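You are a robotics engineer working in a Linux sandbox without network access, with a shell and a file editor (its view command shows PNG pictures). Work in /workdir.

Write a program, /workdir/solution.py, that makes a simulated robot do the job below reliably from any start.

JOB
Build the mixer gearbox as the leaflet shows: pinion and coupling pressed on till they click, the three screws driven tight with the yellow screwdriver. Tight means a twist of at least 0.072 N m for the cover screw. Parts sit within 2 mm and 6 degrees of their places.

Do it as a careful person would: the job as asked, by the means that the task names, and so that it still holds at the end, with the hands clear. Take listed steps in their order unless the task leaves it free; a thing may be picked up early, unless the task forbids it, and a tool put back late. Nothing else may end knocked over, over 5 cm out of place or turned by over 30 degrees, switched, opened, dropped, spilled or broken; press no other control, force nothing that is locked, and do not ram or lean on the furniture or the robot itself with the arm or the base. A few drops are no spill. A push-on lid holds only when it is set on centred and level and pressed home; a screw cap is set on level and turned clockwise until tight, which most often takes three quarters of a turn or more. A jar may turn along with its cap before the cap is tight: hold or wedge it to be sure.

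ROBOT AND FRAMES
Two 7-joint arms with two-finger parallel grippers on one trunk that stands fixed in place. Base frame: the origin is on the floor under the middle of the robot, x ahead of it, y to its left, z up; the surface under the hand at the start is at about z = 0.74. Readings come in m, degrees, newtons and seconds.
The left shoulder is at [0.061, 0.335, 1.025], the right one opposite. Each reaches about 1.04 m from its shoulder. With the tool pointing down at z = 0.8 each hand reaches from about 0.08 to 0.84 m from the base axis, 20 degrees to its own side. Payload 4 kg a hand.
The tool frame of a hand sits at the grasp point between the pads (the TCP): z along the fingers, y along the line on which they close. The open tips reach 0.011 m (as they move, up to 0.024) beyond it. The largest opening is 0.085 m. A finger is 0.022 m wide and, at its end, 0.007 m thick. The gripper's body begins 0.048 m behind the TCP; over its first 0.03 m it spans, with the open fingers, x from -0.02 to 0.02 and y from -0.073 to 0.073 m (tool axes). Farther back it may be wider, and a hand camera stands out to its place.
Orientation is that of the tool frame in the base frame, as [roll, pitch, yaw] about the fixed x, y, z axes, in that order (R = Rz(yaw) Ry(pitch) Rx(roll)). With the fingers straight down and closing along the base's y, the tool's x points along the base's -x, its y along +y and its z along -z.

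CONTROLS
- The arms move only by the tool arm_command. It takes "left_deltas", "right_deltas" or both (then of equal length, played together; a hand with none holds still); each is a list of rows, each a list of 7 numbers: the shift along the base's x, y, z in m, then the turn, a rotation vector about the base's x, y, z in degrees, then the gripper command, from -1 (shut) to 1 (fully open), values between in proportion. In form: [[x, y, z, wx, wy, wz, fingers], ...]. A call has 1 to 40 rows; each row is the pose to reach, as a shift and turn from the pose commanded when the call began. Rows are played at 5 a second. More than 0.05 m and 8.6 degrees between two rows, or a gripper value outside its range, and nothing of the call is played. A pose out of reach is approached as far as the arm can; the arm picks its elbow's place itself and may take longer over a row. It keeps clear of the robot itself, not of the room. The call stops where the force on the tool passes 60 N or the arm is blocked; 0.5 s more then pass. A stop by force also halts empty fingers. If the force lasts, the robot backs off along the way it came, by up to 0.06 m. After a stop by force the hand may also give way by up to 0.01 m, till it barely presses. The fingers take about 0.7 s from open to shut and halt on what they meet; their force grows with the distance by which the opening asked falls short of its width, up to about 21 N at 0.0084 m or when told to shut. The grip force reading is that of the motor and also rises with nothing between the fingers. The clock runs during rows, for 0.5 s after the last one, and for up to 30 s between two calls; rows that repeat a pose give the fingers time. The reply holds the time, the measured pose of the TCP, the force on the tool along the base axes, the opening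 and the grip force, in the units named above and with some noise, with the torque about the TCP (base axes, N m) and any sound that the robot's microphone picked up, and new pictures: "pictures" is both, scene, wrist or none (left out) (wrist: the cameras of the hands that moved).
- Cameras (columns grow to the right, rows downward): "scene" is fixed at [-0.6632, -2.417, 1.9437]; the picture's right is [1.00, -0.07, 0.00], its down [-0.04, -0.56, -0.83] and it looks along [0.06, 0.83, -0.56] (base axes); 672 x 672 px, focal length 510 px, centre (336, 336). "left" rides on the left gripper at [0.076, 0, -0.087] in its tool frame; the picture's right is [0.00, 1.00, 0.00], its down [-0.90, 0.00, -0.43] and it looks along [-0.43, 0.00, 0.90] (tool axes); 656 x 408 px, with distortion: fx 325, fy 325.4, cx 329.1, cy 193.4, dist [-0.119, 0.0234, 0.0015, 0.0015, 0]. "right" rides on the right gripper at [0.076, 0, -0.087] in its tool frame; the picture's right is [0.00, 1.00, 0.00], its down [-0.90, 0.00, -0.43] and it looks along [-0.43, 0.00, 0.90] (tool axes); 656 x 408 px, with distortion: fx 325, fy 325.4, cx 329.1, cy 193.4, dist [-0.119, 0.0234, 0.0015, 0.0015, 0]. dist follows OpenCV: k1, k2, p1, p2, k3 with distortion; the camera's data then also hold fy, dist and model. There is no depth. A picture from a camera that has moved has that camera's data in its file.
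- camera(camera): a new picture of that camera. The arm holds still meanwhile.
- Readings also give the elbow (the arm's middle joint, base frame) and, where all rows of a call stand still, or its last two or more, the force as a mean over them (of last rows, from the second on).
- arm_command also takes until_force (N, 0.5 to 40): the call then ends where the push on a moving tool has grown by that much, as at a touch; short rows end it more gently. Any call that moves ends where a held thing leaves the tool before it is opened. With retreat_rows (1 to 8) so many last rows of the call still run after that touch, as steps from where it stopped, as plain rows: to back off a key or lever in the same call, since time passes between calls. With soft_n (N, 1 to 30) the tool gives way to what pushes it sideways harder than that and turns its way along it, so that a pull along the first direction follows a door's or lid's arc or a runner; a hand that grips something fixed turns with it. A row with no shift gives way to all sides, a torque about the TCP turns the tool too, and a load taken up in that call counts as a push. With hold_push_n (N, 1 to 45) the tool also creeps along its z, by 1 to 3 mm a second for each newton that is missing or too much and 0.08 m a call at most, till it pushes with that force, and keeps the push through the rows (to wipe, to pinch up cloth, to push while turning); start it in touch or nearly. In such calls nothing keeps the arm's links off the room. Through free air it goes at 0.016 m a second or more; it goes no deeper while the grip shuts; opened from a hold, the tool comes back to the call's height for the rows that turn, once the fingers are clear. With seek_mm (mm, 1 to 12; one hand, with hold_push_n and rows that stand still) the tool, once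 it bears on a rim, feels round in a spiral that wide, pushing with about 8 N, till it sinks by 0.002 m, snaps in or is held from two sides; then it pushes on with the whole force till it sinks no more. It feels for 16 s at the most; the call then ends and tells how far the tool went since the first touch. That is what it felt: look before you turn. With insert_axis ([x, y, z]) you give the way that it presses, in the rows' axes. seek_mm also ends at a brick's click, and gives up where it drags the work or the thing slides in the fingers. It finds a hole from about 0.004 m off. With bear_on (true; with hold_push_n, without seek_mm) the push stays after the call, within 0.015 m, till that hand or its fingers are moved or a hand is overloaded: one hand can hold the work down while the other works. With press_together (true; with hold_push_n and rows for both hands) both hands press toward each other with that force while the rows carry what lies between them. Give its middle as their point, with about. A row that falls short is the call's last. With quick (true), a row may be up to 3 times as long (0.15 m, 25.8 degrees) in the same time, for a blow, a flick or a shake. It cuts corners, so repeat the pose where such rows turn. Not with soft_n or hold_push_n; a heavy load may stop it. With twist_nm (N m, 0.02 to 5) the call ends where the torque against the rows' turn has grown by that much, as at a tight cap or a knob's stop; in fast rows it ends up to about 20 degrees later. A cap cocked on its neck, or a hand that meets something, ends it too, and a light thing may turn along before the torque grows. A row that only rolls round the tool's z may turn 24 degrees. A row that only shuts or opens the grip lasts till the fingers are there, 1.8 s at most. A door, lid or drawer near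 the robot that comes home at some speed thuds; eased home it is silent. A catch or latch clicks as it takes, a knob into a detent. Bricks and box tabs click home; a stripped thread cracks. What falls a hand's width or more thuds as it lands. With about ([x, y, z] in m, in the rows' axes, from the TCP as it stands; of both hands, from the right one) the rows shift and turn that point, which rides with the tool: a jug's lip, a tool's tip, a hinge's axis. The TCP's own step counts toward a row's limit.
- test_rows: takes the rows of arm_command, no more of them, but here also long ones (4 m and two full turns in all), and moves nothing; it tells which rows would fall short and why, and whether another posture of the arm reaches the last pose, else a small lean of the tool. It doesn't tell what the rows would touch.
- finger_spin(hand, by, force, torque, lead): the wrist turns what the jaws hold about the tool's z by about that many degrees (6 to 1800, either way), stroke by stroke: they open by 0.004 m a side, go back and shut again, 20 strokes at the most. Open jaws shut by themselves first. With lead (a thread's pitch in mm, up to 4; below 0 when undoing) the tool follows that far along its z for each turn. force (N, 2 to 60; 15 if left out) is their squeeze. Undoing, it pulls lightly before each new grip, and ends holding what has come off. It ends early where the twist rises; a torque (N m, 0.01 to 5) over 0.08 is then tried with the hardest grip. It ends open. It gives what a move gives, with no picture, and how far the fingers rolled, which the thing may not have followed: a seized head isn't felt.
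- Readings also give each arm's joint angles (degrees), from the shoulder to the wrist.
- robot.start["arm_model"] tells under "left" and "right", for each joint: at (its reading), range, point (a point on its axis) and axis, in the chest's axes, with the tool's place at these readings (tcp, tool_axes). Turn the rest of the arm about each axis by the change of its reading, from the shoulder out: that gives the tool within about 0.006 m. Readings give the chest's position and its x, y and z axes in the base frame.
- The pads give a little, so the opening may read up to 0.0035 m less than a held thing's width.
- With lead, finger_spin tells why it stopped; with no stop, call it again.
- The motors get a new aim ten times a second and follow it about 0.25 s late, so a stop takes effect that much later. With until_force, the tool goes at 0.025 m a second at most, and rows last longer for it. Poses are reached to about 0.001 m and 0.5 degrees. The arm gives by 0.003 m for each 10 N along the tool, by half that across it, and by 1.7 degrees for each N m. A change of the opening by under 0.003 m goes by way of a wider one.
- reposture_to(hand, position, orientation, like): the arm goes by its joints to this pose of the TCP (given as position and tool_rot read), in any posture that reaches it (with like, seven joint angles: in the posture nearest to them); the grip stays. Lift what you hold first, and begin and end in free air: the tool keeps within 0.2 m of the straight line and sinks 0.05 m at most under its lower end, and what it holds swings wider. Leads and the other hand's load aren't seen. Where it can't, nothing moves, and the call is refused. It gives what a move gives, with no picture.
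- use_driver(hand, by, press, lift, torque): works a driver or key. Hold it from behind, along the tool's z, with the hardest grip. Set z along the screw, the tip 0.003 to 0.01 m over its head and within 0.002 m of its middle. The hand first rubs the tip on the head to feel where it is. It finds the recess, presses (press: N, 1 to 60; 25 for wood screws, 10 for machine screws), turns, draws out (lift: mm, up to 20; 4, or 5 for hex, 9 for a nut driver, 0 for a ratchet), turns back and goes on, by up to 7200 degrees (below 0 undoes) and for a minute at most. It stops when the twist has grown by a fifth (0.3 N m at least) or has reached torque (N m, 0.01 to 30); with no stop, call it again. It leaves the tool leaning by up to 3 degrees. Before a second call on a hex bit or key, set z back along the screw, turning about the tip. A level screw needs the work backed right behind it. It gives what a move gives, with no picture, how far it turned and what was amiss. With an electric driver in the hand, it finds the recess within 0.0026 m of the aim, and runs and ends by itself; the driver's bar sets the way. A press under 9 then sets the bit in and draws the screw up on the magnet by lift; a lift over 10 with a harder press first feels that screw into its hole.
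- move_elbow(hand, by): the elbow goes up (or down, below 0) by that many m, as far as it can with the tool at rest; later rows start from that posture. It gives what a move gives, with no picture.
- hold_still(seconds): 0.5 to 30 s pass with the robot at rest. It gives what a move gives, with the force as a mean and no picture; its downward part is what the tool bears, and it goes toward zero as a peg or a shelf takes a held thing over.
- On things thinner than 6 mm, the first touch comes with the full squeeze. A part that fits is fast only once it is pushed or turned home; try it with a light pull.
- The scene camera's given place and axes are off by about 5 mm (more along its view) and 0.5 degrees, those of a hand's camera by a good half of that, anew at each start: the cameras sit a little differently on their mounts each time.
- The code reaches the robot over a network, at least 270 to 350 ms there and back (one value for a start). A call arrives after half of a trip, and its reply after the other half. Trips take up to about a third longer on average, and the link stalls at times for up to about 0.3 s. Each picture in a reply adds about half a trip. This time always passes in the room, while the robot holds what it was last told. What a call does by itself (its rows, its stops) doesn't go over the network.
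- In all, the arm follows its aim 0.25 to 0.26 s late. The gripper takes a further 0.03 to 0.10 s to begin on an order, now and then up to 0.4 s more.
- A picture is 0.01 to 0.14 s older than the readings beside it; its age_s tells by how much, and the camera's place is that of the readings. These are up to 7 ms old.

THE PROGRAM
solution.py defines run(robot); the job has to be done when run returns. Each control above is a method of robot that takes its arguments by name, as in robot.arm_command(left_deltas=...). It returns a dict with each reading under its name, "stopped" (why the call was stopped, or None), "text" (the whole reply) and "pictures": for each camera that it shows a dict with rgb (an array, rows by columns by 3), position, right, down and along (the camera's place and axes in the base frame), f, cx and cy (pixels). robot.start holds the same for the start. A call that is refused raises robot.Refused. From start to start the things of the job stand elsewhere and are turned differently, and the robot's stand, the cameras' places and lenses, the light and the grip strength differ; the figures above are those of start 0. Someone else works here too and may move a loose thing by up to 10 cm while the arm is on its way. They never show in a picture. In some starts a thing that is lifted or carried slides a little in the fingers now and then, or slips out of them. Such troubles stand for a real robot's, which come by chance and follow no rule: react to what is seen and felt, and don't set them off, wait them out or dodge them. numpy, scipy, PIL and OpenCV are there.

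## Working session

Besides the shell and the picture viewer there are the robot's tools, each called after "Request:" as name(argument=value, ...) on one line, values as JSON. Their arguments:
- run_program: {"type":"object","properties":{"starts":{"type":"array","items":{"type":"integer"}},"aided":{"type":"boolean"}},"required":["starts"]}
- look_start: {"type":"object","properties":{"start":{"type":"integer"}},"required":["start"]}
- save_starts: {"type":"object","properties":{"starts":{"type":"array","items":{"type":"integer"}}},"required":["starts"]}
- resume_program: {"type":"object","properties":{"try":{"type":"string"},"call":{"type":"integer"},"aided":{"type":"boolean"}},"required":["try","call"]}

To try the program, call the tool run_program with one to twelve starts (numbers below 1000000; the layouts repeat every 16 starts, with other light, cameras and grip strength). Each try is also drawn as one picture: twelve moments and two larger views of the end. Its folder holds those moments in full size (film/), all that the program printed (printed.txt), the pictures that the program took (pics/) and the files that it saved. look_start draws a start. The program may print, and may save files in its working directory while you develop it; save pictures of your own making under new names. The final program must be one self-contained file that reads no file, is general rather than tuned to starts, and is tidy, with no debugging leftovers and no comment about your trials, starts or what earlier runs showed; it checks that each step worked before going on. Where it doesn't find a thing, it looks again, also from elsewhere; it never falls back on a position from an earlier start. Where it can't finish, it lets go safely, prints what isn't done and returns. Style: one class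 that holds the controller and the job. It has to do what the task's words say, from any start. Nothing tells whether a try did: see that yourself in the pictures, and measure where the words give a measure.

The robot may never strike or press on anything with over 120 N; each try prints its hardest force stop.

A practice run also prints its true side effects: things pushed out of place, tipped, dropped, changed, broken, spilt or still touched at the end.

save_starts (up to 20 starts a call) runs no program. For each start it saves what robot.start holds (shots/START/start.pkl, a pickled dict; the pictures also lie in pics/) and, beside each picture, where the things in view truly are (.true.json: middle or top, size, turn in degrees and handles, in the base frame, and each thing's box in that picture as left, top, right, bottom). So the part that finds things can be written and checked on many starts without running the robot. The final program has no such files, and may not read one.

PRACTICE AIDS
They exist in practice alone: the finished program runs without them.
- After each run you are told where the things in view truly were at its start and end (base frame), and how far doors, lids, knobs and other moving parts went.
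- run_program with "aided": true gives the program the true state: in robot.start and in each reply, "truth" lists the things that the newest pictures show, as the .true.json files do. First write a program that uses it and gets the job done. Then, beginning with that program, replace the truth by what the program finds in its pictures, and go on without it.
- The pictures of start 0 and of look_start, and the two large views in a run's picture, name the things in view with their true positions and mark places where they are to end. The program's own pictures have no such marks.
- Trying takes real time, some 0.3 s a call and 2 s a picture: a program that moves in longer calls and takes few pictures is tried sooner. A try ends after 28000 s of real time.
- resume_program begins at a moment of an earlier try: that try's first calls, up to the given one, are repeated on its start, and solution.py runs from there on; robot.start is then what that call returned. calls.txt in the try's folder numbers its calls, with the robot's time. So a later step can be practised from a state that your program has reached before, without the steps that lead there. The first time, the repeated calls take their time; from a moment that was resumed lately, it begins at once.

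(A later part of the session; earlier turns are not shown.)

```bash
cd /workdir; cat src/f_plan.py; cat dev/tail.py
```

```text
# ---------------------------------------------------------------- planning grips

def filled(corners, spacing):
    """Points all through a box with these eight corners: two quadrangles, one above the other."""
    box = corners.reshape(2, 4, 3)[:, [0, 1, 3, 2]].reshape(2, 2, 2, 3)
    for axis in range(3):
        count = int(np.linalg.norm(np.diff(box, axis=axis), axis=-1).max() / spacing) + 2
        box = np.linspace(box.take(0, axis), box.take(1, axis), count, axis=axis)
    return box.reshape(-1, 3)


@lru_cache(maxsize=None)
def hand_underside(lean, opening_mm):
    """The lowest points of the hand, from the TCP, at heading 0."""
    body = [((-40, 40), (-40, 40), (-150, -72)), ((59, 100), (-15, 15), (-130, -69)), ((-56, -33), (-19, 19), (-118, -82)),
            ((-52, 83), (-53, 53), (-175, -127)), ((-52, 52), (-52, 52), (-370, -150))]
    points = [filled(box, 3 * MM) for box in finger_boxes(opening_mm * MM)]
    points += [filled(np.array([(x, y, z) for x in xs for y, z in rectangle(*ys, *zs)]) * MM, 7 * MM) for xs, ys, zs in body]
    points = np.vstack(points) @ tool_axes(0, lean).T
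    points = points[np.argsort(points[:, 2])]
    size = np.where(np.linalg.norm(points, axis=1, keepdims=True) < 0.04, 1.5 * MM, 5 * MM)
    return points[np.unique((np.round(points[:, :2] / size) * size) @ [1, 1e4], return_index=True)[1]]


def tops(thing, points):
    """The height of the thing's top over these points; 0 beside it."""
    shares = thing.shape.entries(thing.local(points * [1, 1, 0] + UP), -thing.axes[2])
    return np.maximum(1 - shares.min(-1), 0)


class Relief:
    """The heights of all that is on the bench, grown by several margins, for keeping the hand clear of it."""
    MARGINS = (1, 2, 4, 8)

    def __init__(self, bench, things, clutter):
        self.bench, self.grid = bench, level_grid(bench.board.foot, 0, (0.4, 0.6), MM)
        behind = bench.board.local(self.grid)[..., 0] - bench.half[0] - 0.02
        leaflet = bench.board.foot[2] + np.minimum(behind * np.tan(np.radians(62)), 0.28)
        heights = np.where(behind > 0, leaflet, 0)
        heights[self.cells(clutter)] = bench.top + 0.0105
        for thing in things:
            rows, columns = self.cells(thing.placed(thing.shape.corners))
            window = np.s_[rows.min():rows.max() + 1, columns.min():columns.max() + 1]
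            heights[window] = np.maximum(heights[window], tops(thing, self.grid[window]))
        self.taken = heights > 0
        ground = bench.ground(self.grid) + 1.3 * MM
        self.layers = [cv2.dilate(np.maximum(ground, heights + min(margin, 3) * MM).astype(np.float32),
                                  cv2.getStructuringElement(cv2.MORPH_ELLIPSE, (2 * margin + 1,) * 2)) for margin in self.MARGINS]

    def cells(self, points):
        return tuple(np.clip(((points[..., i] - self.grid[0, 0, i]) / MM + 0.5).astype(int), 0, self.grid.shape[i] - 1) for i in (0, 1))

    def room(self, positions, headings, lean, opening):
        """How many of the margins the hand keeps at each of these places."""
        axes = np.stack([level(headings), level(headings + 90), UP + 0 * positions], 1)
        points = positions[:, None] + hand_underside(round(lean), round(opening / MM)) @ axes
        near = points[..., 2] < self.layers[-1][self.cells(points)]
        owners, points = np.nonzero(near)[0], points[near]
        return sum(np.bincount(owners, points[:, 2] < layer[self.cells(points)], len(headings)) == 0 for layer in self.layers)

    def free_spots(self, radius, count):
        """Places on the board with most room round them."""
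        free = self.bench.on_board(self.grid) & ~self.taken
        space = np.minimum(cv2.distanceTransform(free.astype(np.uint8), cv2.DIST_L2, 5) * MM, radius + 0.04)
        score = space - 0.05 * np.linalg.norm(self.grid[..., :2] - (0.47, 0), axis=-1)
        spots = []
        for _ in range(count):
            best = np.unravel_index(score.argmax(), score.shape)
            if space[best] > radius + 0.01:
                spots.append(np.array([*self.grid[best][:2], self.bench.top]))
            score[np.linalg.norm(self.grid - self.grid[best], axis=-1) < 0.09] = -1
        return spots


@dataclass
class Grip:
    """A way to hold a thing: held is the thing in tool axes, foot its place, pitch its tilt about the jaws' line
    and skew the extra gap that each finger needs where the thing lies aslant between them."""
    held: Thing
    foot: np.ndarray
    width: float
    headings: np.ndarray
    lean: float
    pitch: float
    cost: float
    skew: float = 0


@dataclass
class Reach:
    """A pose of a hand, with the posture and the opening that go with it."""
    hand: str
    pose: np.ndarray
    posture: tuple
    opening: float
    cost: float


@dataclass
class Plan:
    grip: Grip
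    take: Reach
    put: Reach
    goal: Thing


def handle_grips(driver):
    """Grips on the screwdriver's handle, slanting so that the hand camera sees the bit and the arm reaches far.
    Some come from a little to one side and turn it as the jaws close."""
    for aside, along, above in product((0, -6, 6, -12, 12), (166, 160, 152), (6, 7.5, 9, 11)):
        point = driver.placed([0, 0, along * MM])
        foot, lying = point + turn(UP, aside) @ (driver.foot - point), turn(UP, aside) @ driver.axes
        heading, lean = bearing(driver.axis) + aside, driver.tilt - 30
        axes = tool_axes(heading, lean)
        held = Thing(DRIVER, (foot - point - above * MM * UP) @ axes, axes.T @ lying)
        cost = abs(aside) + (166 - along) / 4 + above / 3
        yield Grip(held, foot, 0.033, np.array([heading]), lean, driver.tilt, cost, abs(aside) * MM / 2)


def grips(thing):
    """The ways to grip the thing as it stands or lies, the most promising first."""
    shape, found = thing.shape, []
    if shape.flats and thing.tilt < 20:
        choices = [np.array([bearing(thing.axes @ level(flat)) - 90]) for flat in shape.flats]
    elif thing.tilt < 1:
        choices = [np.arange(0.0, 360, 10)]
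    else:
        choices = [np.array([bearing(thing.axis) + half]) for half in (0, 180)]
    for headings in choices:
        out, across = level(headings[0]), level(headings[0] + 90)
        squared = thing.moved(0, turn(out, np.degrees(np.arcsin(thing.axis @ across))))
        pitch = np.degrees(np.arctan2(squared.axis @ out, squared.axis[2]))
        leans = [lean for lean in range(-30, 66, 5) if -35 < lean - pitch < 96 and (thing.tilt > 20 or abs(lean) <= 30)]
        for rank, (low, high) in enumerate(shape.holds):
            extent = shape.corners[np.isclose(shape.corners[:, 2], high)] @ (across @ squared.axes)
            width, tip = np.ptp(extent), finger_tip(np.ptp(extent))
            ledge = np.hypot(*shape.corners[shape.corners[:, 2] <= low + 1e-6, :2].T).max() > width / 2 + 1.5 * MM + 0.004 * (shape is COUPLING)
            band = squared.placed(np.outer(np.linspace(low, high, 12), UP)) + across * (extent.max() + extent.min()) / 2
            pad = np.array([(x, 0, z) for x in (-0.011, 0.011) for z in (tip, tip - 0.038)])
            for lean, side, depth in product(leans, (0, -4, 4, -7.5, 7.5), (-2, 0, 1, 2, 3, 4, 5, 6.5, 8)):
                axes = tool_axes(headings[0], lean)
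                position = band.mean(0) - axes @ [side * MM, 0, tip - depth * MM]
                on_pad = (band - position) @ axes
                contact = ramp(np.minimum(0.011 - abs(on_pad[:, 0]), tip - on_pad[:, 2]), 0, 2.5 * MM).mean()
                if contact * (high - low) < 2.5 * MM or ledge and squared.local(position + pad @ axes.T)[:, 2].min() < low + 1.2 * MM:
                    continue
                cost = (4 * max(0, 1 - contact * max(1, (high - low) / 0.009)) + (abs(lean) + abs(lean - pitch)) / 25
                        + abs(side) / 10 + abs(depth - 4.9) / 20 + rank)
                held = Thing(shape, (squared.foot - position) @ axes, axes.T @ squared.axes)
                found.append(Grip(held, squared.foot, width, headings, lean, pitch, cost))
    return sorted(found, key=lambda grip: grip.cost)


def shifting_grips(thing):
    """Grips across and along a lying thing, for moving it as it lies to where there is more room."""
    corners, found = thing.placed(thing.shape.corners), []
    for above, side, quarter in product((2, 3.5), (0, -4, 4, -7.5, 7.5), range(4) if abs(thing.tilt - 90) < 30 else ()):
        heading = bearing(thing.axis) + 90 * quarter
        axes = tool_axes(heading, 0)
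        extent = (corners - thing.middle) @ axes[:, 1]
        position = thing.middle + axes @ [side * MM, (extent.max() + extent.min()) / 2, 0]
        position[2] = corners[:, 2].min() + finger_tip(np.ptp(extent)) + above * MM
        held = Thing(thing.shape, (thing.foot - position) @ axes, axes.T @ thing.axes)
        found.append(Grip(held, thing.foot, np.ptp(extent), np.array([heading]), 0, 0, above + abs(side) / 5))
    return found


def overhead(pose, ceiling, held=None):
    """The pose, raised if need be until the hand and what it holds are above the ceiling."""
    lean = pose[..., 4].flat[0]
    lowest = hand_underside(round(lean), 0)[:, 2].min()
    if held:
        lowest = min(lowest, (held.placed(held.shape.corners) @ tool_axes(0, lean)[2]).min())
    return raised(pose, np.maximum(0, ceiling - lowest - pose[..., 2]))


class Planner:
    """Chooses hand, grip and poses for taking a thing from where it lies to one of some goals.

    postures tells for each hand that may be used what each of its postures costs."""
    CROWDING = np.array([np.inf, 3, 1.5, 0.5, 0])
    TAKING = {7 * MM: 0, 4.5 * MM: 0.5, 3 * MM: 1.5}
    PUTTING = {6 * MM: 0, 3 * MM: 0.3}

    def __init__(self, relief, ceiling, poses, postures):
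        self.relief, self.ceiling, self.poses, self.postures, self.strains = relief, ceiling, poses, postures, {}

    def strain(self, hand, positions, headings, lean, held):
        """What these poses cost the arm in each of the postures."""
        poses, other = hand_pose(hand, positions, headings, lean), HANDS[hand == 'left']
        wrists = positions - WRIST_TO_TCP * tool_axes(headings, lean)[..., 2]
        apart = np.min([np.linalg.norm((points - PARKED[other])[:, :2], axis=1) for points in (positions, wrists)], axis=0)
        effort = abs(poses[:, 3] - self.poses[hand][3]) / 400 + np.linalg.norm(positions - self.poses[hand][:3], axis=1)
        ends, costs = np.stack([poses, overhead(poses, self.ceiling, held)]), []
        for posture, extra in self.postures[hand].items():
            slack = ease(hand, ends, posture).min(0)
            costs.append(np.where((slack > 0) & (apart > 0.27), 2 * ramp(slack, 20, 0) + effort + extra, np.inf))
        return np.array(costs)

    def reaches(self, grip, foot, headings, lean, gaps, limits):
        """For each hand, the best way within its limit to hold the thing with its foot at this place."""
        positions = foot - tool_axes(headings, lean) @ grip.held.foot
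        key = (*np.round(foot, 2), headings[0], len(headings), lean, grip.width)
        if key not in self.strains:
            self.strains[key] = {hand: self.strain(hand, positions, headings, lean, grip.held) for hand in self.postures}
        strains = self.strains[key]
        tried = np.any([strains[hand].min(0) < limit for hand, limit in limits.items()], axis=0)
        crowding = np.full((len(gaps), len(headings)), np.inf)
        if tried.any():
            room = self.relief.room(positions[tried], headings[tried], lean, grip.width)
            tried[tried], room = room > 0, room[room > 0]
            for row, (gap, extra) in zip(crowding, gaps.items()):
                opened = self.relief.room(positions[tried], headings[tried], lean, grip.width + 2 * gap)
                row[tried] = self.CROWDING[np.minimum(room, opened)] + extra
        best = {}
        for hand, limit in limits.items():
            costs = strains[hand].min(0) + crowding.min(0)
            i = costs.argmin()
            if costs[i] < limit:
                posture, gap = list(self.postures[hand])[strains[hand][:, i].argmin()], list(gaps)[crowding[:, i].argmin()]
                best[hand] = Reach(hand, hand_pose(hand, positions[i], headings[i], lean), posture, grip.width + 2 * gap, costs[i])
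        return best

    def puts(self, grip, goal, loosely, limits):
        """The ways to bring the gripped thing to the goal; loosely, it may be set down with some tilt left."""
        lean, foot, shape = grip.lean - grip.pitch, goal.foot, goal.shape
        spare = lean - np.clip(lean, -30, 65) if loosely else 0
        if abs(spare) > shape.steady:
            return {}
        if loosely:
            foot = foot - UP * (shape.corners @ (tool_axes(0, lean - spare) @ grip.held.axes)[2]).min()
        headings = np.arange(0.0, 360, 10)
        if shape is COVER:
            headings = np.array([bearing(goal.axes[:, 0]) - bearing(tool_axes(0, lean) @ grip.held.axes[:, 0])])
        extra = abs(spare) / 6
        found = self.reaches(grip, foot, headings, lean - spare, self.PUTTING, {hand: limit - extra for hand, limit in limits.items()})
        return {hand: replace(reach, cost=reach.cost + extra) for hand, reach in found.items()}

    def resting_places(self, shape, axes):
        return [Thing(shape, spot, axes) for spot in self.relief.free_spots(shape.radius, 5)]

    def takes(self, grip, limit):
        gaps = {gap + grip.skew: cost for gap, cost in self.TAKING.items()}
        return self.reaches(grip, grip.foot, grip.headings, grip.lean, gaps, dict.fromkeys(self.postures, limit))

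    def borrow(self, tool, home):
        """A plan for taking a tool and laying it down at its home, or failing that where it lies now."""
        plans = []
        for grip, back in zip(handle_grips(tool), handle_grips(home)):
            for hand, take in self.takes(grip, 30).items():
                put = self.takes(back, 30).get(hand)
                rest = back if put else grip
                goal = Thing(tool.shape, rest.foot, tool_axes(rest.headings[0], rest.lean) @ rest.held.axes)
                plans.append((not put, grip.cost + take.cost, Plan(grip, take, put or take, goal)))
        return min(plans, key=lambda entry: entry[:2])[2] if plans else None

    def plan(self, choices, goals, loosely=False):
        best, limit = None, 30
        for grip in choices:
            if grip.cost > limit:
                break
            takes = self.takes(grip, limit - grip.cost)
            for goal in goals if takes else ():
                limits = {hand: limit - grip.cost - take.cost for hand, take in takes.items()}
                for hand, put in self.puts(grip, goal, loosely, limits).items():
                    if grip.cost + takes[hand].cost + put.cost < limit:
                        best, limit = Plan(grip, takes[hand], put, goal), grip.cost + takes[hand].cost + put.cost - 0.2
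        return best




# ================= dev logging
import pickle, time as _time, traceback
np.set_printoptions(precision=1, suppress=True, linewidth=200)
_LOG = open('log.txt', 'w')
def log(*a): print(*a, file=_LOG, flush=True)
_TN = {'pinion':'brass pinion','bearing':'ball bearing','coupling':'drive coupling','screw':'cover screw','cover':'gearbox cover','screwdriver':'cross screwdriver','case':'gear case'}
def _pk(t): return None if t is None else (t.shape.name, t.foot, t.axes, t.slack)
class Dev(GearboxBuilder):
    n = 0; calls = 0; t0 = _time.time(); truth = []; stack = []
    def call(self, control, **a):
        try: super().call(control, **a)
        except Trouble as e:
            log('  ?? refused', str(e)[:140], np.round(self.joints(a.get('hand', 'right'))).astype(int), np.round(a.get('like', [0])).astype(int)); raise
        self.calls += 1; r = self.reading
        if 'truth' in r and r.get('pictures'): self.truth = r['truth']
        extra = [l[:230] for l in r['text'].split('\n') if not l.startswith(('time','left_','right_','chest','left joints','right joints','hardest','stops so','stopped in','picture','pics'))and l.strip()]
        odd = r.get('stopped') or control not in ('arm_command','camera') or 'hold_push_n' in a or any(k in r['text'] for k in ('heard','out of reach'))
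        if odd and control != 'camera':
            h = a.get('hand') or ('left' if 'left_deltas' in a else 'right')
            log('     #%d t%.0f %s %s'%(self.calls, r['time'], control, h[0]), {k:v for k,v in a.items() if k in('hold_push_n','seek_mm','until_force','twist_nm')}, np.array(r[h+'_position'])*1000, 'F', r[h+'_force'], 'T', r[h+'_ft_torque'], 'w%.1f'%(r[h+'_grip_width']*1000), 'q', np.round(r[h+'_joint angles']).astype(int), (r['stopped'] or '')[:100], extra)
    def view(self, hand):
        v = super().view(hand); self.n += 1; g = self.holding[hand]
        pickle.dump({'pic': self.reading['pictures'][hand], 'hand': hand, 'mount': self.mounts[hand].copy(), 'read': {k:x for k,x in self.reading.items() if k not in('pictures','text')},
                     'case': _pk(self.case), 'loose': [_pk(t) for t in self.loose], 'mounted': [_pk(t) for t in self.mounted], 'held': _pk(g and self.in_hand(hand))},
                    open('v_%03d_%s.pkl'%(self.n, '-'.join(self.stack[-2:])), 'wb'))
        return v
    def err(self, t):
        c = [q for q in self.truth if q['name'] == _TN.get(t.shape.name, t.shape.name)]
        if not c: return '?'
        q = min(c, key=lambda q: np.linalg.norm(q['centre'] - t.middle))
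        return 'err %s tilt %.0f/%s' % ((t.middle - q['centre']) * 1000, t.tilt, q['tilt'])
def _wrap(name, after=None):
    def f(self, *a, **k):
        self.stack.append(name)
        try: r = getattr(GearboxBuilder, name)(self, *a, **k)
        except Trouble as e:
            if not getattr(e, 'told', 0): log('  !! %s #%d v%d: %s' % (name, self.calls, self.n, e)); e.told = 1
            raise
        finally: self.stack.pop()
        if after: after(self, r, *a)
        return r
    if hasattr(GearboxBuilder, name): setattr(Dev, name, f)
def _fmt(r): return '%s%d/%d%s'%(r.hand[0], r.pose[3]-bearing(r.pose[:3]-shoulder(r.hand)), r.pose[4], '' if r.posture==USUAL else r.posture)
_wrap('survey'); _wrap('recover'); _wrap('fetch'); _wrap('look_at'); _wrap('tighten')
_wrap('find_bench', lambda s, r: log('case', s.case.foot*1000, s.err(s.case), s.case.evidence))
_wrap('take_stock', lambda s, r: log('stock', ' '.join('%s(%d,%d)%s%.0f' % (t.shape.name[-5:], *((t.middle-s.case.foot)[:2]*1000), 't%.0f_'%t.tilt if t.tilt>1 else '', t.evidence) for t in s.loose)))
_wrap('relocate', lambda s, r, *a: log('   seen v%d %s m%.2f e%.1f'%(s.n, r.shape.name, r.match, r.evidence), s.err(r)))
_wrap('study', lambda s, r, t: log('   studied v%d %s at'%(s.n, t.shape.name), (t.middle-s.case.foot)[:2]*1000, 'was e%.1f t%.0f:'%(t.evidence, t.tilt), _loc[0] and 'm%.2f e%.1f '%(_loc[0].match, _loc[0].evidence) + s.err(_loc[0]), '' if r else 'REJECTED'))
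_loc = [None]; _locate = Bench.locate
def _l(s, shape, *a):
    r = _locate(s, shape, *a)
    if shape is not STUD: _loc[0] = r
    return r
Bench.locate = _l
_wrap('grasp', lambda s, r, p, thing: log('   grasp', _fmt(p.take), 'w %.1f/%.1f open %.0f'%(s.reading[p.take.hand+'_grip_width']*1000, p.grip.width*1000, p.take.opening*1000), 'held', s.holding[p.take.hand].held.foot*1000, 'plan', p.grip.held.foot*1000, 'q', np.round(s.joints(p.take.hand)).astype(int)))
_wrap('insert', lambda s, r, put, seat: log('   insert', _fmt(put), 'foot-goal', (s.in_hand(put.hand).foot-s.goal(seat).foot)*1000, 'F', s.reading[put.hand+'_force']))
_wrap('set_down', lambda s, r, put: log('   set down', _fmt(put), put.pose[:3]*1000))
_wrap('inspect', lambda s, r, hand, part, m: log('   inspect v%d m%.2f'%(s.n, _last[0].match), s.err(part), '| case', s.err(s.case)))
_wrap('mount', lambda s, r, seat: r and log('MOUNTED', seat.shape.name, 't%.0f rt%.0f #%d'%(s.reading['time'], _time.time()-s.t0, s.calls)))
_last = [None]; _sighted = sighted
def sighted(*a):
    _last[0] = _sighted(*a); return _last[0]
_grips = Dev.grips
def _g(s, hand, grip):
    ok = _grips(s, hand, grip)
    if not ok: log('   width %.1f/%.1f' % (s.reading[hand+'_grip_width']*1000, grip.width*1000))
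    return ok
Dev.grips = _g
def run(robot):
    job = Dev(robot)
    try: job.build()
    except Exception: log(traceback.format_exc()); print('CRASHED')
    log('END t%.0f rt%.0f'%(job.reading['time'], _time.time()-job.t0))
def _screw(s, p):
    c = [q for q in s.truth if q['name'] == 'cover screw' and np.linalg.norm((q['centre'] - p)[:2]) < .008]
    return c and ('scr', (p - c[0]['centre'])[:2] * 1000, c[0]['yaw'], c[0]['foot_top_z'][1], c[0]['tilt'])
def _ns(s, r, hand, recess, heading, hold):
    h = s.holding[hand].held
    log('   S v%d'%s.n, 'over %.1f'%(r[0]*1000), 'rz %.1f'%(recess[2]*1000), 'drift', (h.foot - hold) * 1000, 'head m%.2f'%_last[0].match, (_last[0].foot - recess)[:2]*1000, 'sw %.0f'%s.swivel(hand), 'STOP' if r[1] else '', *(_screw(s, recess) or ()))
_wrap('take_aim'); _wrap('stroke', _ns); _wrap('gauge_bit', lambda s, r, hand, *a: log('   gauged', s.holding[hand].held.foot * 1000))
_wrap('drive', lambda s, r, *a: log('TIGHT t%.0f rt%.0f #%d'%(s.reading['time'], _time.time()-s.t0, s.calls)))
_wrap('make_room', lambda s, r, t: log('   made room for', t.shape.name)); _wrap('swing_high', lambda s, r, *a: log('   swung high', r))
```

```bash
cd /workdir; cat src/a_head.py src/d_parts.py
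```

```text
"""Builds the mixer gearbox: finds the parts with the hand cameras, mounts them in the leaflet's order and
drives the cover screws with the yellow screwdriver.

Lengths are in m unless a name or comment says mm; angles are in degrees.
A hand pose is [x, y, z, heading, lean]: the jaws close along a level line, the heading turns the hand about
the vertical (0: camera on the robot's side) and the lean swings the fingers towards the camera's side.
"""
from collections import Counter
from dataclasses import dataclass, replace
from functools import cached_property, lru_cache, partial
from itertools import product

import cv2
import numpy as np
from scipy.ndimage import maximum_filter
from scipy.optimize import least_squares, linear_sum_assignment
from scipy.spatial.transform import Rotation

MM = 0.001
UP = np.array([0.0, 0.0, 1.0])
HANDS = ('left', 'right')
SIDE = {'left': 1, 'right': -1}

# The robot.
UPPER_ARM, FOREARM, WRIST_TO_TCP = 0.4208, 0.3143, 0.3095
CAMERA_PLACE = np.array([0.076, 0.0, -0.087])
CAMERA_ALONG = np.array([-0.43, 0.0, 0.903])
FULLY_OPEN = 0.085
USUAL = (0, False)  # a posture: the elbow's outward swing, and whether the wrist is flipped
SWING = 0.06  # extra height for a change of posture, during which the hand may sink
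PARKED = {hand: np.array([0.4, 0.55 * SIDE[hand], 1.0]) for hand in HANDS}
MIDWAY = {hand: np.array([0.52, 0.27 * SIDE[hand], 0.97]) for hand in HANDS}
ARM_HIGH = (-20, 14, -20, 72)  # the first four joints' angles at which the hand can swing round freely


class Trouble(Exception):
    """A step did not work."""


class Missing(Trouble):
    """A thing is nowhere to be seen."""


class Crowded(Trouble):
    """There is no way to grip a thing where it lies."""


# ---------------------------------------------------------------- geometry and kinematics

def unit(v):
    return v / np.linalg.norm(v, axis=-1, keepdims=True)


def turn(axis, angle):
    return Rotation.from_rotvec(unit(np.asarray(axis, float)) * angle, degrees=True).as_matrix()


def dot(a, b):
    return (a * b).sum(-1)


def ramp(value, zero, one):
    return np.clip((value - zero) / (one - zero), 0, 1)


def level(angle):
    """The level unit vector of this bearing."""
    angle = np.radians(angle)
    return np.stack([np.cos(angle), np.sin(angle), 0 * angle], -1)


def bearing(v):
    return np.degrees(np.arctan2(v[..., 1], v[..., 0]))


def wrap(angle):
    return (angle + 180) % 360 - 180


def tool_axes(heading, lean):
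    out, swing = level(heading), level(lean)
    c, s = swing[..., :1], swing[..., 1:2]
    return np.stack([s * UP - c * out, level(heading + 90), -c * UP - s * out], -1)


def shoulder(hand):
    return np.array([0.06, 0.335 * SIDE[hand], 1.025])


def hand_pose(hand, position, heading, lean, flipped=False):
    """A pose whose heading is counted so that the wrist never has to pass the end of its range."""
    end = bearing(position - shoulder(hand)) - 180 * flipped
    heading = end + (heading - end) % 360
    return np.stack(np.broadcast_arrays(*np.moveaxis(position, -1, 0), heading, lean), -1)


def raised(pose, by):
    return pose + np.multiply.outer(by, [0, 0, 1, 0, 0])


def swung(pose, centre, angle):
    """The pose turned about the vertical through the centre."""
    return np.array([*centre + turn(UP, angle) @ (pose[:3] - centre), pose[3] + angle, pose[4]])


def elbow_frame(hand, wrist):
    line = unit(wrist - shoulder(hand))
    up = unit(UP - line * line[..., 2:])
    return line, up, SIDE[hand] * np.cross(up, line)


def joint_angles(hand, pose, swivel, flipped):
    """Joint angles and elbow for poses, with the elbow swung outward by swivel and the wrist flipped or not."""
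    def angle(a, b, about):
        return np.degrees(np.arctan2(dot(np.cross(a, b), about), dot(a, b)))

    axes, side = tool_axes(pose[..., 3], pose[..., 4]), SIDE[hand]
    wrist = pose[..., :3] - WRIST_TO_TCP * axes[..., 2]
    span = np.linalg.norm(wrist - shoulder(hand), axis=-1, keepdims=True)
    along = np.minimum((UPPER_ARM ** 2 - FOREARM ** 2 + span ** 2) / (2 * span), UPPER_ARM - 1e-6)
    line, up, out = elbow_frame(hand, wrist)
    c, s, _ = level(swivel)
    elbow = shoulder(hand) + along * line + np.sqrt(UPPER_ARM ** 2 - along ** 2) * (c * up + s * out)
    upper, fore = unit(elbow - shoulder(hand)), unit(wrist - elbow)
    axis4, axis6 = unit(np.cross(upper, fore)), unit(np.cross(fore, axes[..., 2])) * (-1 if flipped else 1)
    return np.stack([-side * bearing(upper), np.degrees(np.arccos(upper[..., 2])),
                     side * angle(np.cross(UP, upper), axis4, upper), angle(upper, fore, axis4),
                     side * angle(axis4, axis6, fore), angle(fore, axes[..., 2], axis6),
                     side * angle(axis6, -axes[..., 1], axes[..., 2])], -1), elbow


def hand_frame(hand, q):
    """The TCP and the tool's rotation at these joint angles."""
    side = SIDE[hand]
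    upper = Rotation.from_euler('ZY', [-side * q[0], q[1]], degrees=True)
    fore = upper * Rotation.from_euler('ZY', [side * q[2], q[3]], degrees=True)
    tool = fore * Rotation.from_euler('ZYZ', [side * q[4], q[5], side * q[6] + 180], degrees=True)
    return shoulder(hand) + upper.apply(UPPER_ARM * UP) + fore.apply(FOREARM * UP) + tool.apply(WRIST_TO_TCP * UP), tool


def ease(hand, pose, posture=USUAL):
    """By about how many degrees the joints stay within their working ranges; below 0 the pose is out of reach."""
    q, elbow = joint_angles(hand, pose, *posture)
    wrist = pose[..., :3] - WRIST_TO_TCP * tool_axes(pose[..., 3], pose[..., 4])[..., 2]
    return np.min([2 * (q[..., 1] - 11), q[..., 3] - 20, 2 * (138 - q[..., 3]), 165 - abs(q[..., 4]),
                   2 * (112 - abs(q[..., 5])), abs(q[..., 5]) - 10, 150 - abs(q[..., 6]), 300 * (elbow[..., 2] - 0.97),
                   500 * (wrist[..., 2] - 0.84), 300 * (np.hypot(wrist[..., 0], wrist[..., 1]) - 0.25)], axis=0)


def viewpoint(hand, target, distance, facing, lean, floor=0.92):
    """The reachable pose nearest to the one from which the camera looks at the target from this distance."""
    radial = bearing(target - shoulder(hand))
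    leans, shifts = (values.ravel() for values in np.meshgrid(lean + np.arange(-30, 11, 5), np.arange(-0.3, 0.2, 0.01)))
    positions = target - tool_axes(radial + facing + 0 * leans, leans) @ (distance * CAMERA_ALONG + CAMERA_PLACE)
    positions[:, 2] = np.maximum(positions[:, 2], floor)
    poses = hand_pose(hand, positions + np.outer(shifts, level(radial)), radial + facing, leans)
    return poses[np.argmin(300 * abs(shifts) + abs(leans - lean) + 1000 * (ease(hand, poses) < 3))]


def finger_tip(opening):
    """How far the fingertips reach beyond the TCP."""
    link = 0.05715
    sine = np.sin(np.radians(-5.9)) + opening / (2 * link)
    return 0.011 + link * (np.sqrt(1 - sine ** 2) - np.cos(np.radians(39.9)))


def finger_boxes(opening):
    """The corners of boxes, in tool axes, that hold the two fingers with their links."""
    inner, tip = opening / 2 / MM, finger_tip(opening) / MM
    knuckle = -62 - 0.3 * opening / MM
    sections = [(11, [(inner, tip), (inner + 7.5, tip), (inner + 7.5, tip - 38), (inner, tip - 38)]),
                (11, [(inner + 7, tip - 5), (inner + 13.5, tip - 8), (inner + 13.5, tip - 38), (inner + 7, tip - 38)]),
                (14, [(inner + 2, tip - 38), (inner + 27, tip - 38), (inner + 33, tip - 46), (inner + 2, tip - 52)]),
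                (8, [(inner + 20, tip - 42), (inner + 33, tip - 44), (64 + inner / 5, knuckle), (50, knuckle - 12)]),
                (20, [(inner + 2, tip - 43), (inner + 15, tip - 43), (24, -72), (5, -72)])]
    return [np.array([(x, side * y, z) for x in (-half, half) for y, z in corners]) * MM
            for half, corners in sections for side in (-1, 1)]


# ---------------------------------------------------------------- the kit

def bored(height, radius=3.1):
    return [(0, 0, 0, radius, -1), (0, 0, height, radius, 1)]


def turned(*steps):
    """The prisms of a turned part, from its radii and the heights at which they end."""
    lows = [0] + [high for _, high in steps]
    return [(disc(radius), low, high) for (radius, high), low in zip(steps, lows)]


PINION = Shape('pinion', 'brass', turned((8, 8), (6, 18)), bored(18), holds=[(8, 18)], tilts=[95], steady=25, grain=0.7)
WHITE_GEAR = Shape('white gear', 'white', turned((21.8, 8), (8, 17.5)), bored(17.5), holds=[(0, 8), (8, 17.5)],
                   tilts=[18, 36, 145], steady=15, grain=1.1)
BLUE_GEAR = Shape('blue gear', 'blue', turned((6.5, 8.5), (23.8, 16.5), (9, 26.5)), bored(26.5),
                  holds=[(8.5, 16.5), (16.5, 26.5)], tilts=[14, 28, 45, 145], steady=8, grain=1.1)
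BLACK_GEAR = Shape('black gear', 'black', turned((8.75, 17.5), (26.8, 25.5), (6, 42.5), (4, 51.5)),
                   holds=[(17.5, 25.5), (25.5, 42.5)], tilts=[18, 36, 52, 130], steady=6, grain=1.1)
LONG_BUSH = Shape('long bush', 'brass', turned((6.15, 18.5)), bored(18.5), holds=[(0, 18.5)], tilts=[90], steady=15)
SHORT_BUSH = Shape('short bush', 'brass', turned((6.15, 9.5)), bored(9.5), holds=[(0, 9.5)], tilts=[90], steady=28)
BEARING = Shape('bearing', 'red', turned((14, 10)), bored(10, 6) + bored(10, 8.5) + bored(10, 11.3), holds=[(0, 10)],
                tilts=[35, 90], steady=35)
COUPLING = Shape('coupling', 'slate', [(disc(10.75), 0, 10), (rounded_triangle(9.2, 5.8), 10, 20.5)], bored(20.5, 4),
                 holds=[(10, 20.5)], flats=range(0, 360, 60), tilts=[90], steady=22)
SCREW = Shape('screw', 'steel', turned((2.35, 13.5), (4.1, 17.3)), [(0, 0, 17.3, 2.75, 1)], holds=[(13.5, 17.3)],
              tilts=[81], spacing=1.5)
COVER = Shape('cover', 'pale', [(rectangle(-85, 85, -44, 44), 0, 4), (rectangle(-42, 25, 15, 19.5), 4, 15.5),
                                (rectangle(-42, 25, -19.5, -15), 4, 15.5)],
              [(x, y, 4, radius, 1) for x, y, radius in
               ((-75, 0, 2.75), (-22, 0, 3.5), (10, 0, 3.5), (46, 0, 6.5), (69.5, 34, 2.75), (69.5, -34, 2.75))],
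              holds=[(4, 15.5)], flats=(90, 270), spacing=4)
DRIVER = Shape('screwdriver', 'brass', turned((2.9, 14.5), (3, 102), (13, 126.5), (16, 190), (15.9, 201)), grain=0.8, spacing=3)
STUD = Shape('flat screw of the board', 'steel', turned((4.3, 1)))
BOARD = Shape('board', 'green', [(rectangle(-164, 164, -379, 379), 0, 14)], spacing=12)

BOARD_TOP = 0.754
CASE_ON_BOARD = 0.0256  # from the board's middle to the sockets for the case
SHAFTS = np.array([[-52, 0], [-22, 0], [10, 0], [46, 0]])
POSTS = np.array([[-75, 0], [69.5, 34], [69.5, -34]])
POST_TOP = 92.5
CASE = Shape('case', 'steel', [(rectangle(-85, 85, -45, 45), 0, 54)]
             + [(disc(10, x, y), 0, 12) for x in (-82, 82) for y in (-35, 35)]
             + [(disc(3, *xy), 54, top) for xy, top in zip(SHAFTS, (69, 96, 96, 75))]
             + [(disc(6.5, *xy), 54, POST_TOP) for xy in POSTS], spacing=8)


@dataclass(frozen=True)
class Seat:
    """Where a part goes, in the case's frame (mm). entry is the top of what it slides over, match how well a picture
    must show it there, push the force for it and seeks how widely (mm) the hand feels for the way in, try by try."""
    shape: Shape
    xy: tuple
    height: float
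    entry: float
    match: float
    push: float = 8
    clicks: bool = False
    seeks: tuple = (3, 4, 5)


GEAR_TRAIN = [Seat(PINION, SHAFTS[0], 56, 69, 0.28, push=25, clicks=True),
              Seat(WHITE_GEAR, SHAFTS[1], 56, 96, 0.25),
              Seat(BLUE_GEAR, SHAFTS[2], 56, 96, 0.25),
              Seat(BLACK_GEAR, SHAFTS[3], 56, 75, 0.25),
              Seat(LONG_BUSH, SHAFTS[1], 73.5, 96, 0.38),
              Seat(SHORT_BUSH, SHAFTS[2], 82.5, 96, 0.38),
              Seat(BEARING, SHAFTS[3], 82, 107.5, 0.4),
              Seat(COVER, (0, 0), 92.5, 107.5, 0.48, push=6, seeks=(0, 3, 4, 5))]
SCREW_SEATS = [Seat(SCREW, post, 88, 96.5, 0.28, push=3) for post in POSTS]
COUPLING_SEAT = Seat(COUPLING, SHAFTS[3], 98.5, 107.5, 0.4, push=25, clicks=True)
COVER_TOP = POST_TOP + 4
SCREW_TRAVEL = 5 * MM  # from where a screw stands in its hole to where its head bears on the cover
RECESS = SCREW.height - 3 * MM  # where on a screw's axis the tip of the screwdriver comes to rest
KINDS = ((COVER,), (DRIVER,), (BLUE_GEAR,), (WHITE_GEAR,), (BLACK_GEAR,), (BEARING,),
         (PINION, LONG_BUSH, SHORT_BUSH), (COUPLING,), (SCREW,))
```

```bash
cd /workdir; for s in 1 4 12; do echo "== $s"; grep -n -m1 '?? refused' runs/024_start$s/log.txt; n=$(grep -n -m1 '?? refused' runs/024_start$s/log.txt | cut -d: -f1); sed -n "$((n-8)),$((n+6))p" runs/024_start$s/log.txt | cut -c1-260; done
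```

```text
== 1
39:  ?? refused reposture_to was refused: it found no way there; nothing moved [  80   64    3   48 -122  -96   63] [-12  25 -31  82  13  77 -19]
   grasp l143/0 w 12.0/12.1 open 26 held [ 0.6 -0.  28.8] plan [ 0.  -0.  28.6] q [-34  47 -52  78  37  72  10]
     #149 t410 arm_command l {'hold_push_n': 8, 'seek_mm': 3} [591.1  72.  857.2] F [-2.6, -0.9, 0.0] T [-0.03, 0.05, 0.01] w12.0 q [  5  57 -49  67  41  73  -1] stopped in row 5 (left hand): it sank and bears again, or is held from two sides; the commanded po
   insert l156/0 foot-goal [ 1.4 -1.4  0.5] F [-1.2, -0.1, -0.8]
   inspect v38 m0.62 err [-1.4  1.1  0.4] tilt 0/0 | case err [-0.4  1.1  0.7] tilt 0/0
MOUNTED long bush t425 rt816 #158
   studied v41 short bush at [-195.5 -162.1] was e4.6 t89: m0.53 e7.7 err [0.  0.7 0.7] tilt 89/90 
   seen v42 short bush m0.59 e5.9 err [-0.8  1.   0.7] tilt 89/90
   grasp r326/-5 w 11.8/12.1 open 26 held [-11.4  -0.   22.9] plan [-12.2  -0.   21.8] q [ 14  20 -29 112  17  48 129]
  ?? refused reposture_to was refused: it found no way there; nothing moved [  80   64    3   48 -122  -96   63] [-12  25 -31  82  13  77 -19]
     #179 t484 reposture_to r {} [ 615.4  -88.9 1090.6] F [-0.4, 0.3, -0.2] T [0.01, 0.04, -0.02] w11.8 q [  46   46   -5   55 -122  -96   64]  []
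     #180 t487 reposture_to r {} [ 613.4 -394.8 1178.4] F [0.8, 0.1, -0.8] T [0.02, -0.01, -0.04] w11.8 q [  12   31  -13   64 -122  -95   63]  []
     #181 t489 reposture_to r {} [ 449.4 -620.7 1272.8] F [-0.2, 0.6, 0.5] T [0.0, 0.0, 0.01] w11.8 q [ -20   14  -19   72 -122  -95   64]  []
     #182 t492 reposture_to r {} [ 617.5 -644.6 1424.5] F [1.1, 0.0, 0.4] T [-0.01, 0.05, 0.02] w11.8 q [-19  14 -17  72 -96 -60  46]  []
     #183 t495 reposture_to r {} [ 739.1 -511.1 1522.7] F [0.8, 0.0, -0.3] T [0.0, 0.01, 0.02] w11.8 q [-20  15 -19  71 -68 -26  30]  []
  ?? refused reposture_to was refused: it found no way there; nothing moved [-20  15 -19  71 -68 -26  30] [-20  14 -20  72 -41   8  14]
== 4
66:  ?? refused reposture_to was refused: it found no way there; nothing moved [  79   66   30   57 -134  -85   65] [-12  25 -31  82  13  77 -19]
   grasp r204/0 w 8.8/8.2 open 22 held [ 0.2 -0.  35.8] plan [ 0.  -0.  35.7] q [15 60  0 31  0 89 25]
     #247 t648 arm_command r {'hold_push_n': 3, 'seek_mm': 3} [622.9 -70.4 877.1] F [0.0, 0.1, -0.2] T [-0.04, -0.01, 0.04] w8.8 q [24 50 -1 60  1 70 15] stopped in row 5 (right hand): it sank and bears again, or is held from two sides; the commanded pos ['the
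   insert r194/0 foot-goal [ 0.1 -0.9 -0.7] F [0.0, 0.1, -0.2]
   inspect v36 m0.61 err [-1.   0.8 -0.4] tilt 0/0 | case err [-0.9  1.3 -0.1] tilt 0/0
MOUNTED screw t657 rt1100 #253
   studied v39 screw at [-199.7  -82.2] was e4.4 t79: m0.50 e8.0 err [-0.8  0.2  1.1] tilt 77/80 
   seen v40 screw m0.45 e4.2 err [-2.   0.2  1.1] tilt 77/80
   grasp l59/0 w 8.8/8.2 open 22 held [-21.9  -0.   24.9] plan [-22.5  -0.   24.8] q [ 22  49 -59  82  42  73  89]
  ?? refused reposture_to was refused: it found no way there; nothing moved [  79   66   30   57 -134  -85   65] [-12  25 -31  82  13  77 -19]
     #275 t721 reposture_to l {} [ 643.5  177.  1096.8] F [0.3, 0.0, -0.1] T [0.01, 0.02, 0.02] w8.8 q [  44   45   11   56 -131  -92   71]  []
     #276 t724 reposture_to l {} [ 626.1  409.7 1120. ] F [0.7, -0.3, -0.9] T [0.03, -0.04, 0.05] w8.8 q [  12   31   -5   67 -133  -85   64]  []
     #277 t726 reposture_to l {} [ 509.1  580.8 1232. ] F [0.3, -0.2, 0.5] T [0.02, 0.0, 0.0] w8.8 q [ -20   14  -20   72 -134  -85   65]  []
     #278 t729 reposture_to l {} [ 658.3  611.  1394.7] F [0.6, 0.0, 0.3] T [0.0, -0.02, 0.03] w8.8 q [ -18   14  -16   72 -105  -52   48]  []
     #279 t732 reposture_to l {} [ 754.8  485.4 1502.9] F [-0.1, 0.4, 0.5] T [0.01, 0.01, -0.02] w8.8 q [-22  15 -22  71 -74 -20  31]  []
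  ?? refused reposture_to was refused: it found no way there; nothing moved [-22  15 -22  71 -74 -20  31] [-20  14 -20  72 -46  12  14]
== 12
6:  ?? refused reposture_to was refused: it found no way there; nothing moved [  76   60   14   55 -131  -92   63] [-12  25 -31  82  13  77 -19]sed: invalid option -- '2'
Usage: sed [OPTION]... {script-only-if-no-other-script} [input-file]...

  -n, --quiet, --silent
                 suppress automatic printing of pattern space
      --debug
                 annotate program execution
  -e script, --expression=script
                 add the script to the commands to be executed
  -f script-file, --file=script-file
                 add the contents of script-file to the commands to be executed
  --follow-symlinks
                 follow symlinks when processing in place
  -i[SUFFIX], --in-place[=SUFFIX]
                 edit files in place (makes backup if SUFFIX supplied)
  -l N, --line-length=N
                 specify the desired line-wrap length for the 'l' command
  --posix
                 disable all GNU extensions.
  -E, -r, --regexp-extended
                 use extended regular expressions in the script
                 (for portability use POSIX -E).
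  -s, --separate
                 consider files as separate rather than as a single,
                 continuous long stream.
      --sandbox
                 operate in sandbox mode (disable e/r/w commands).
  -u, --unbuffered
                 load minimal amounts of data from the input files and flush
                 the output buffers more often
  -z, --null-data
                 separate lines by NUL characters
      --help     display this help and exit
      --version  output version information and exit

If no -e, --expression, -f, or --file option is given, then the first
non-option argument is taken as the sed script to interpret.  All
remaining arguments are names of input files; if no input files are
specified, then the standard input is read.

GNU sed home page: <https://www.gnu.org/software/sed/>.
General help using GNU software: <https://www.gnu.org/gethelp/>.
```

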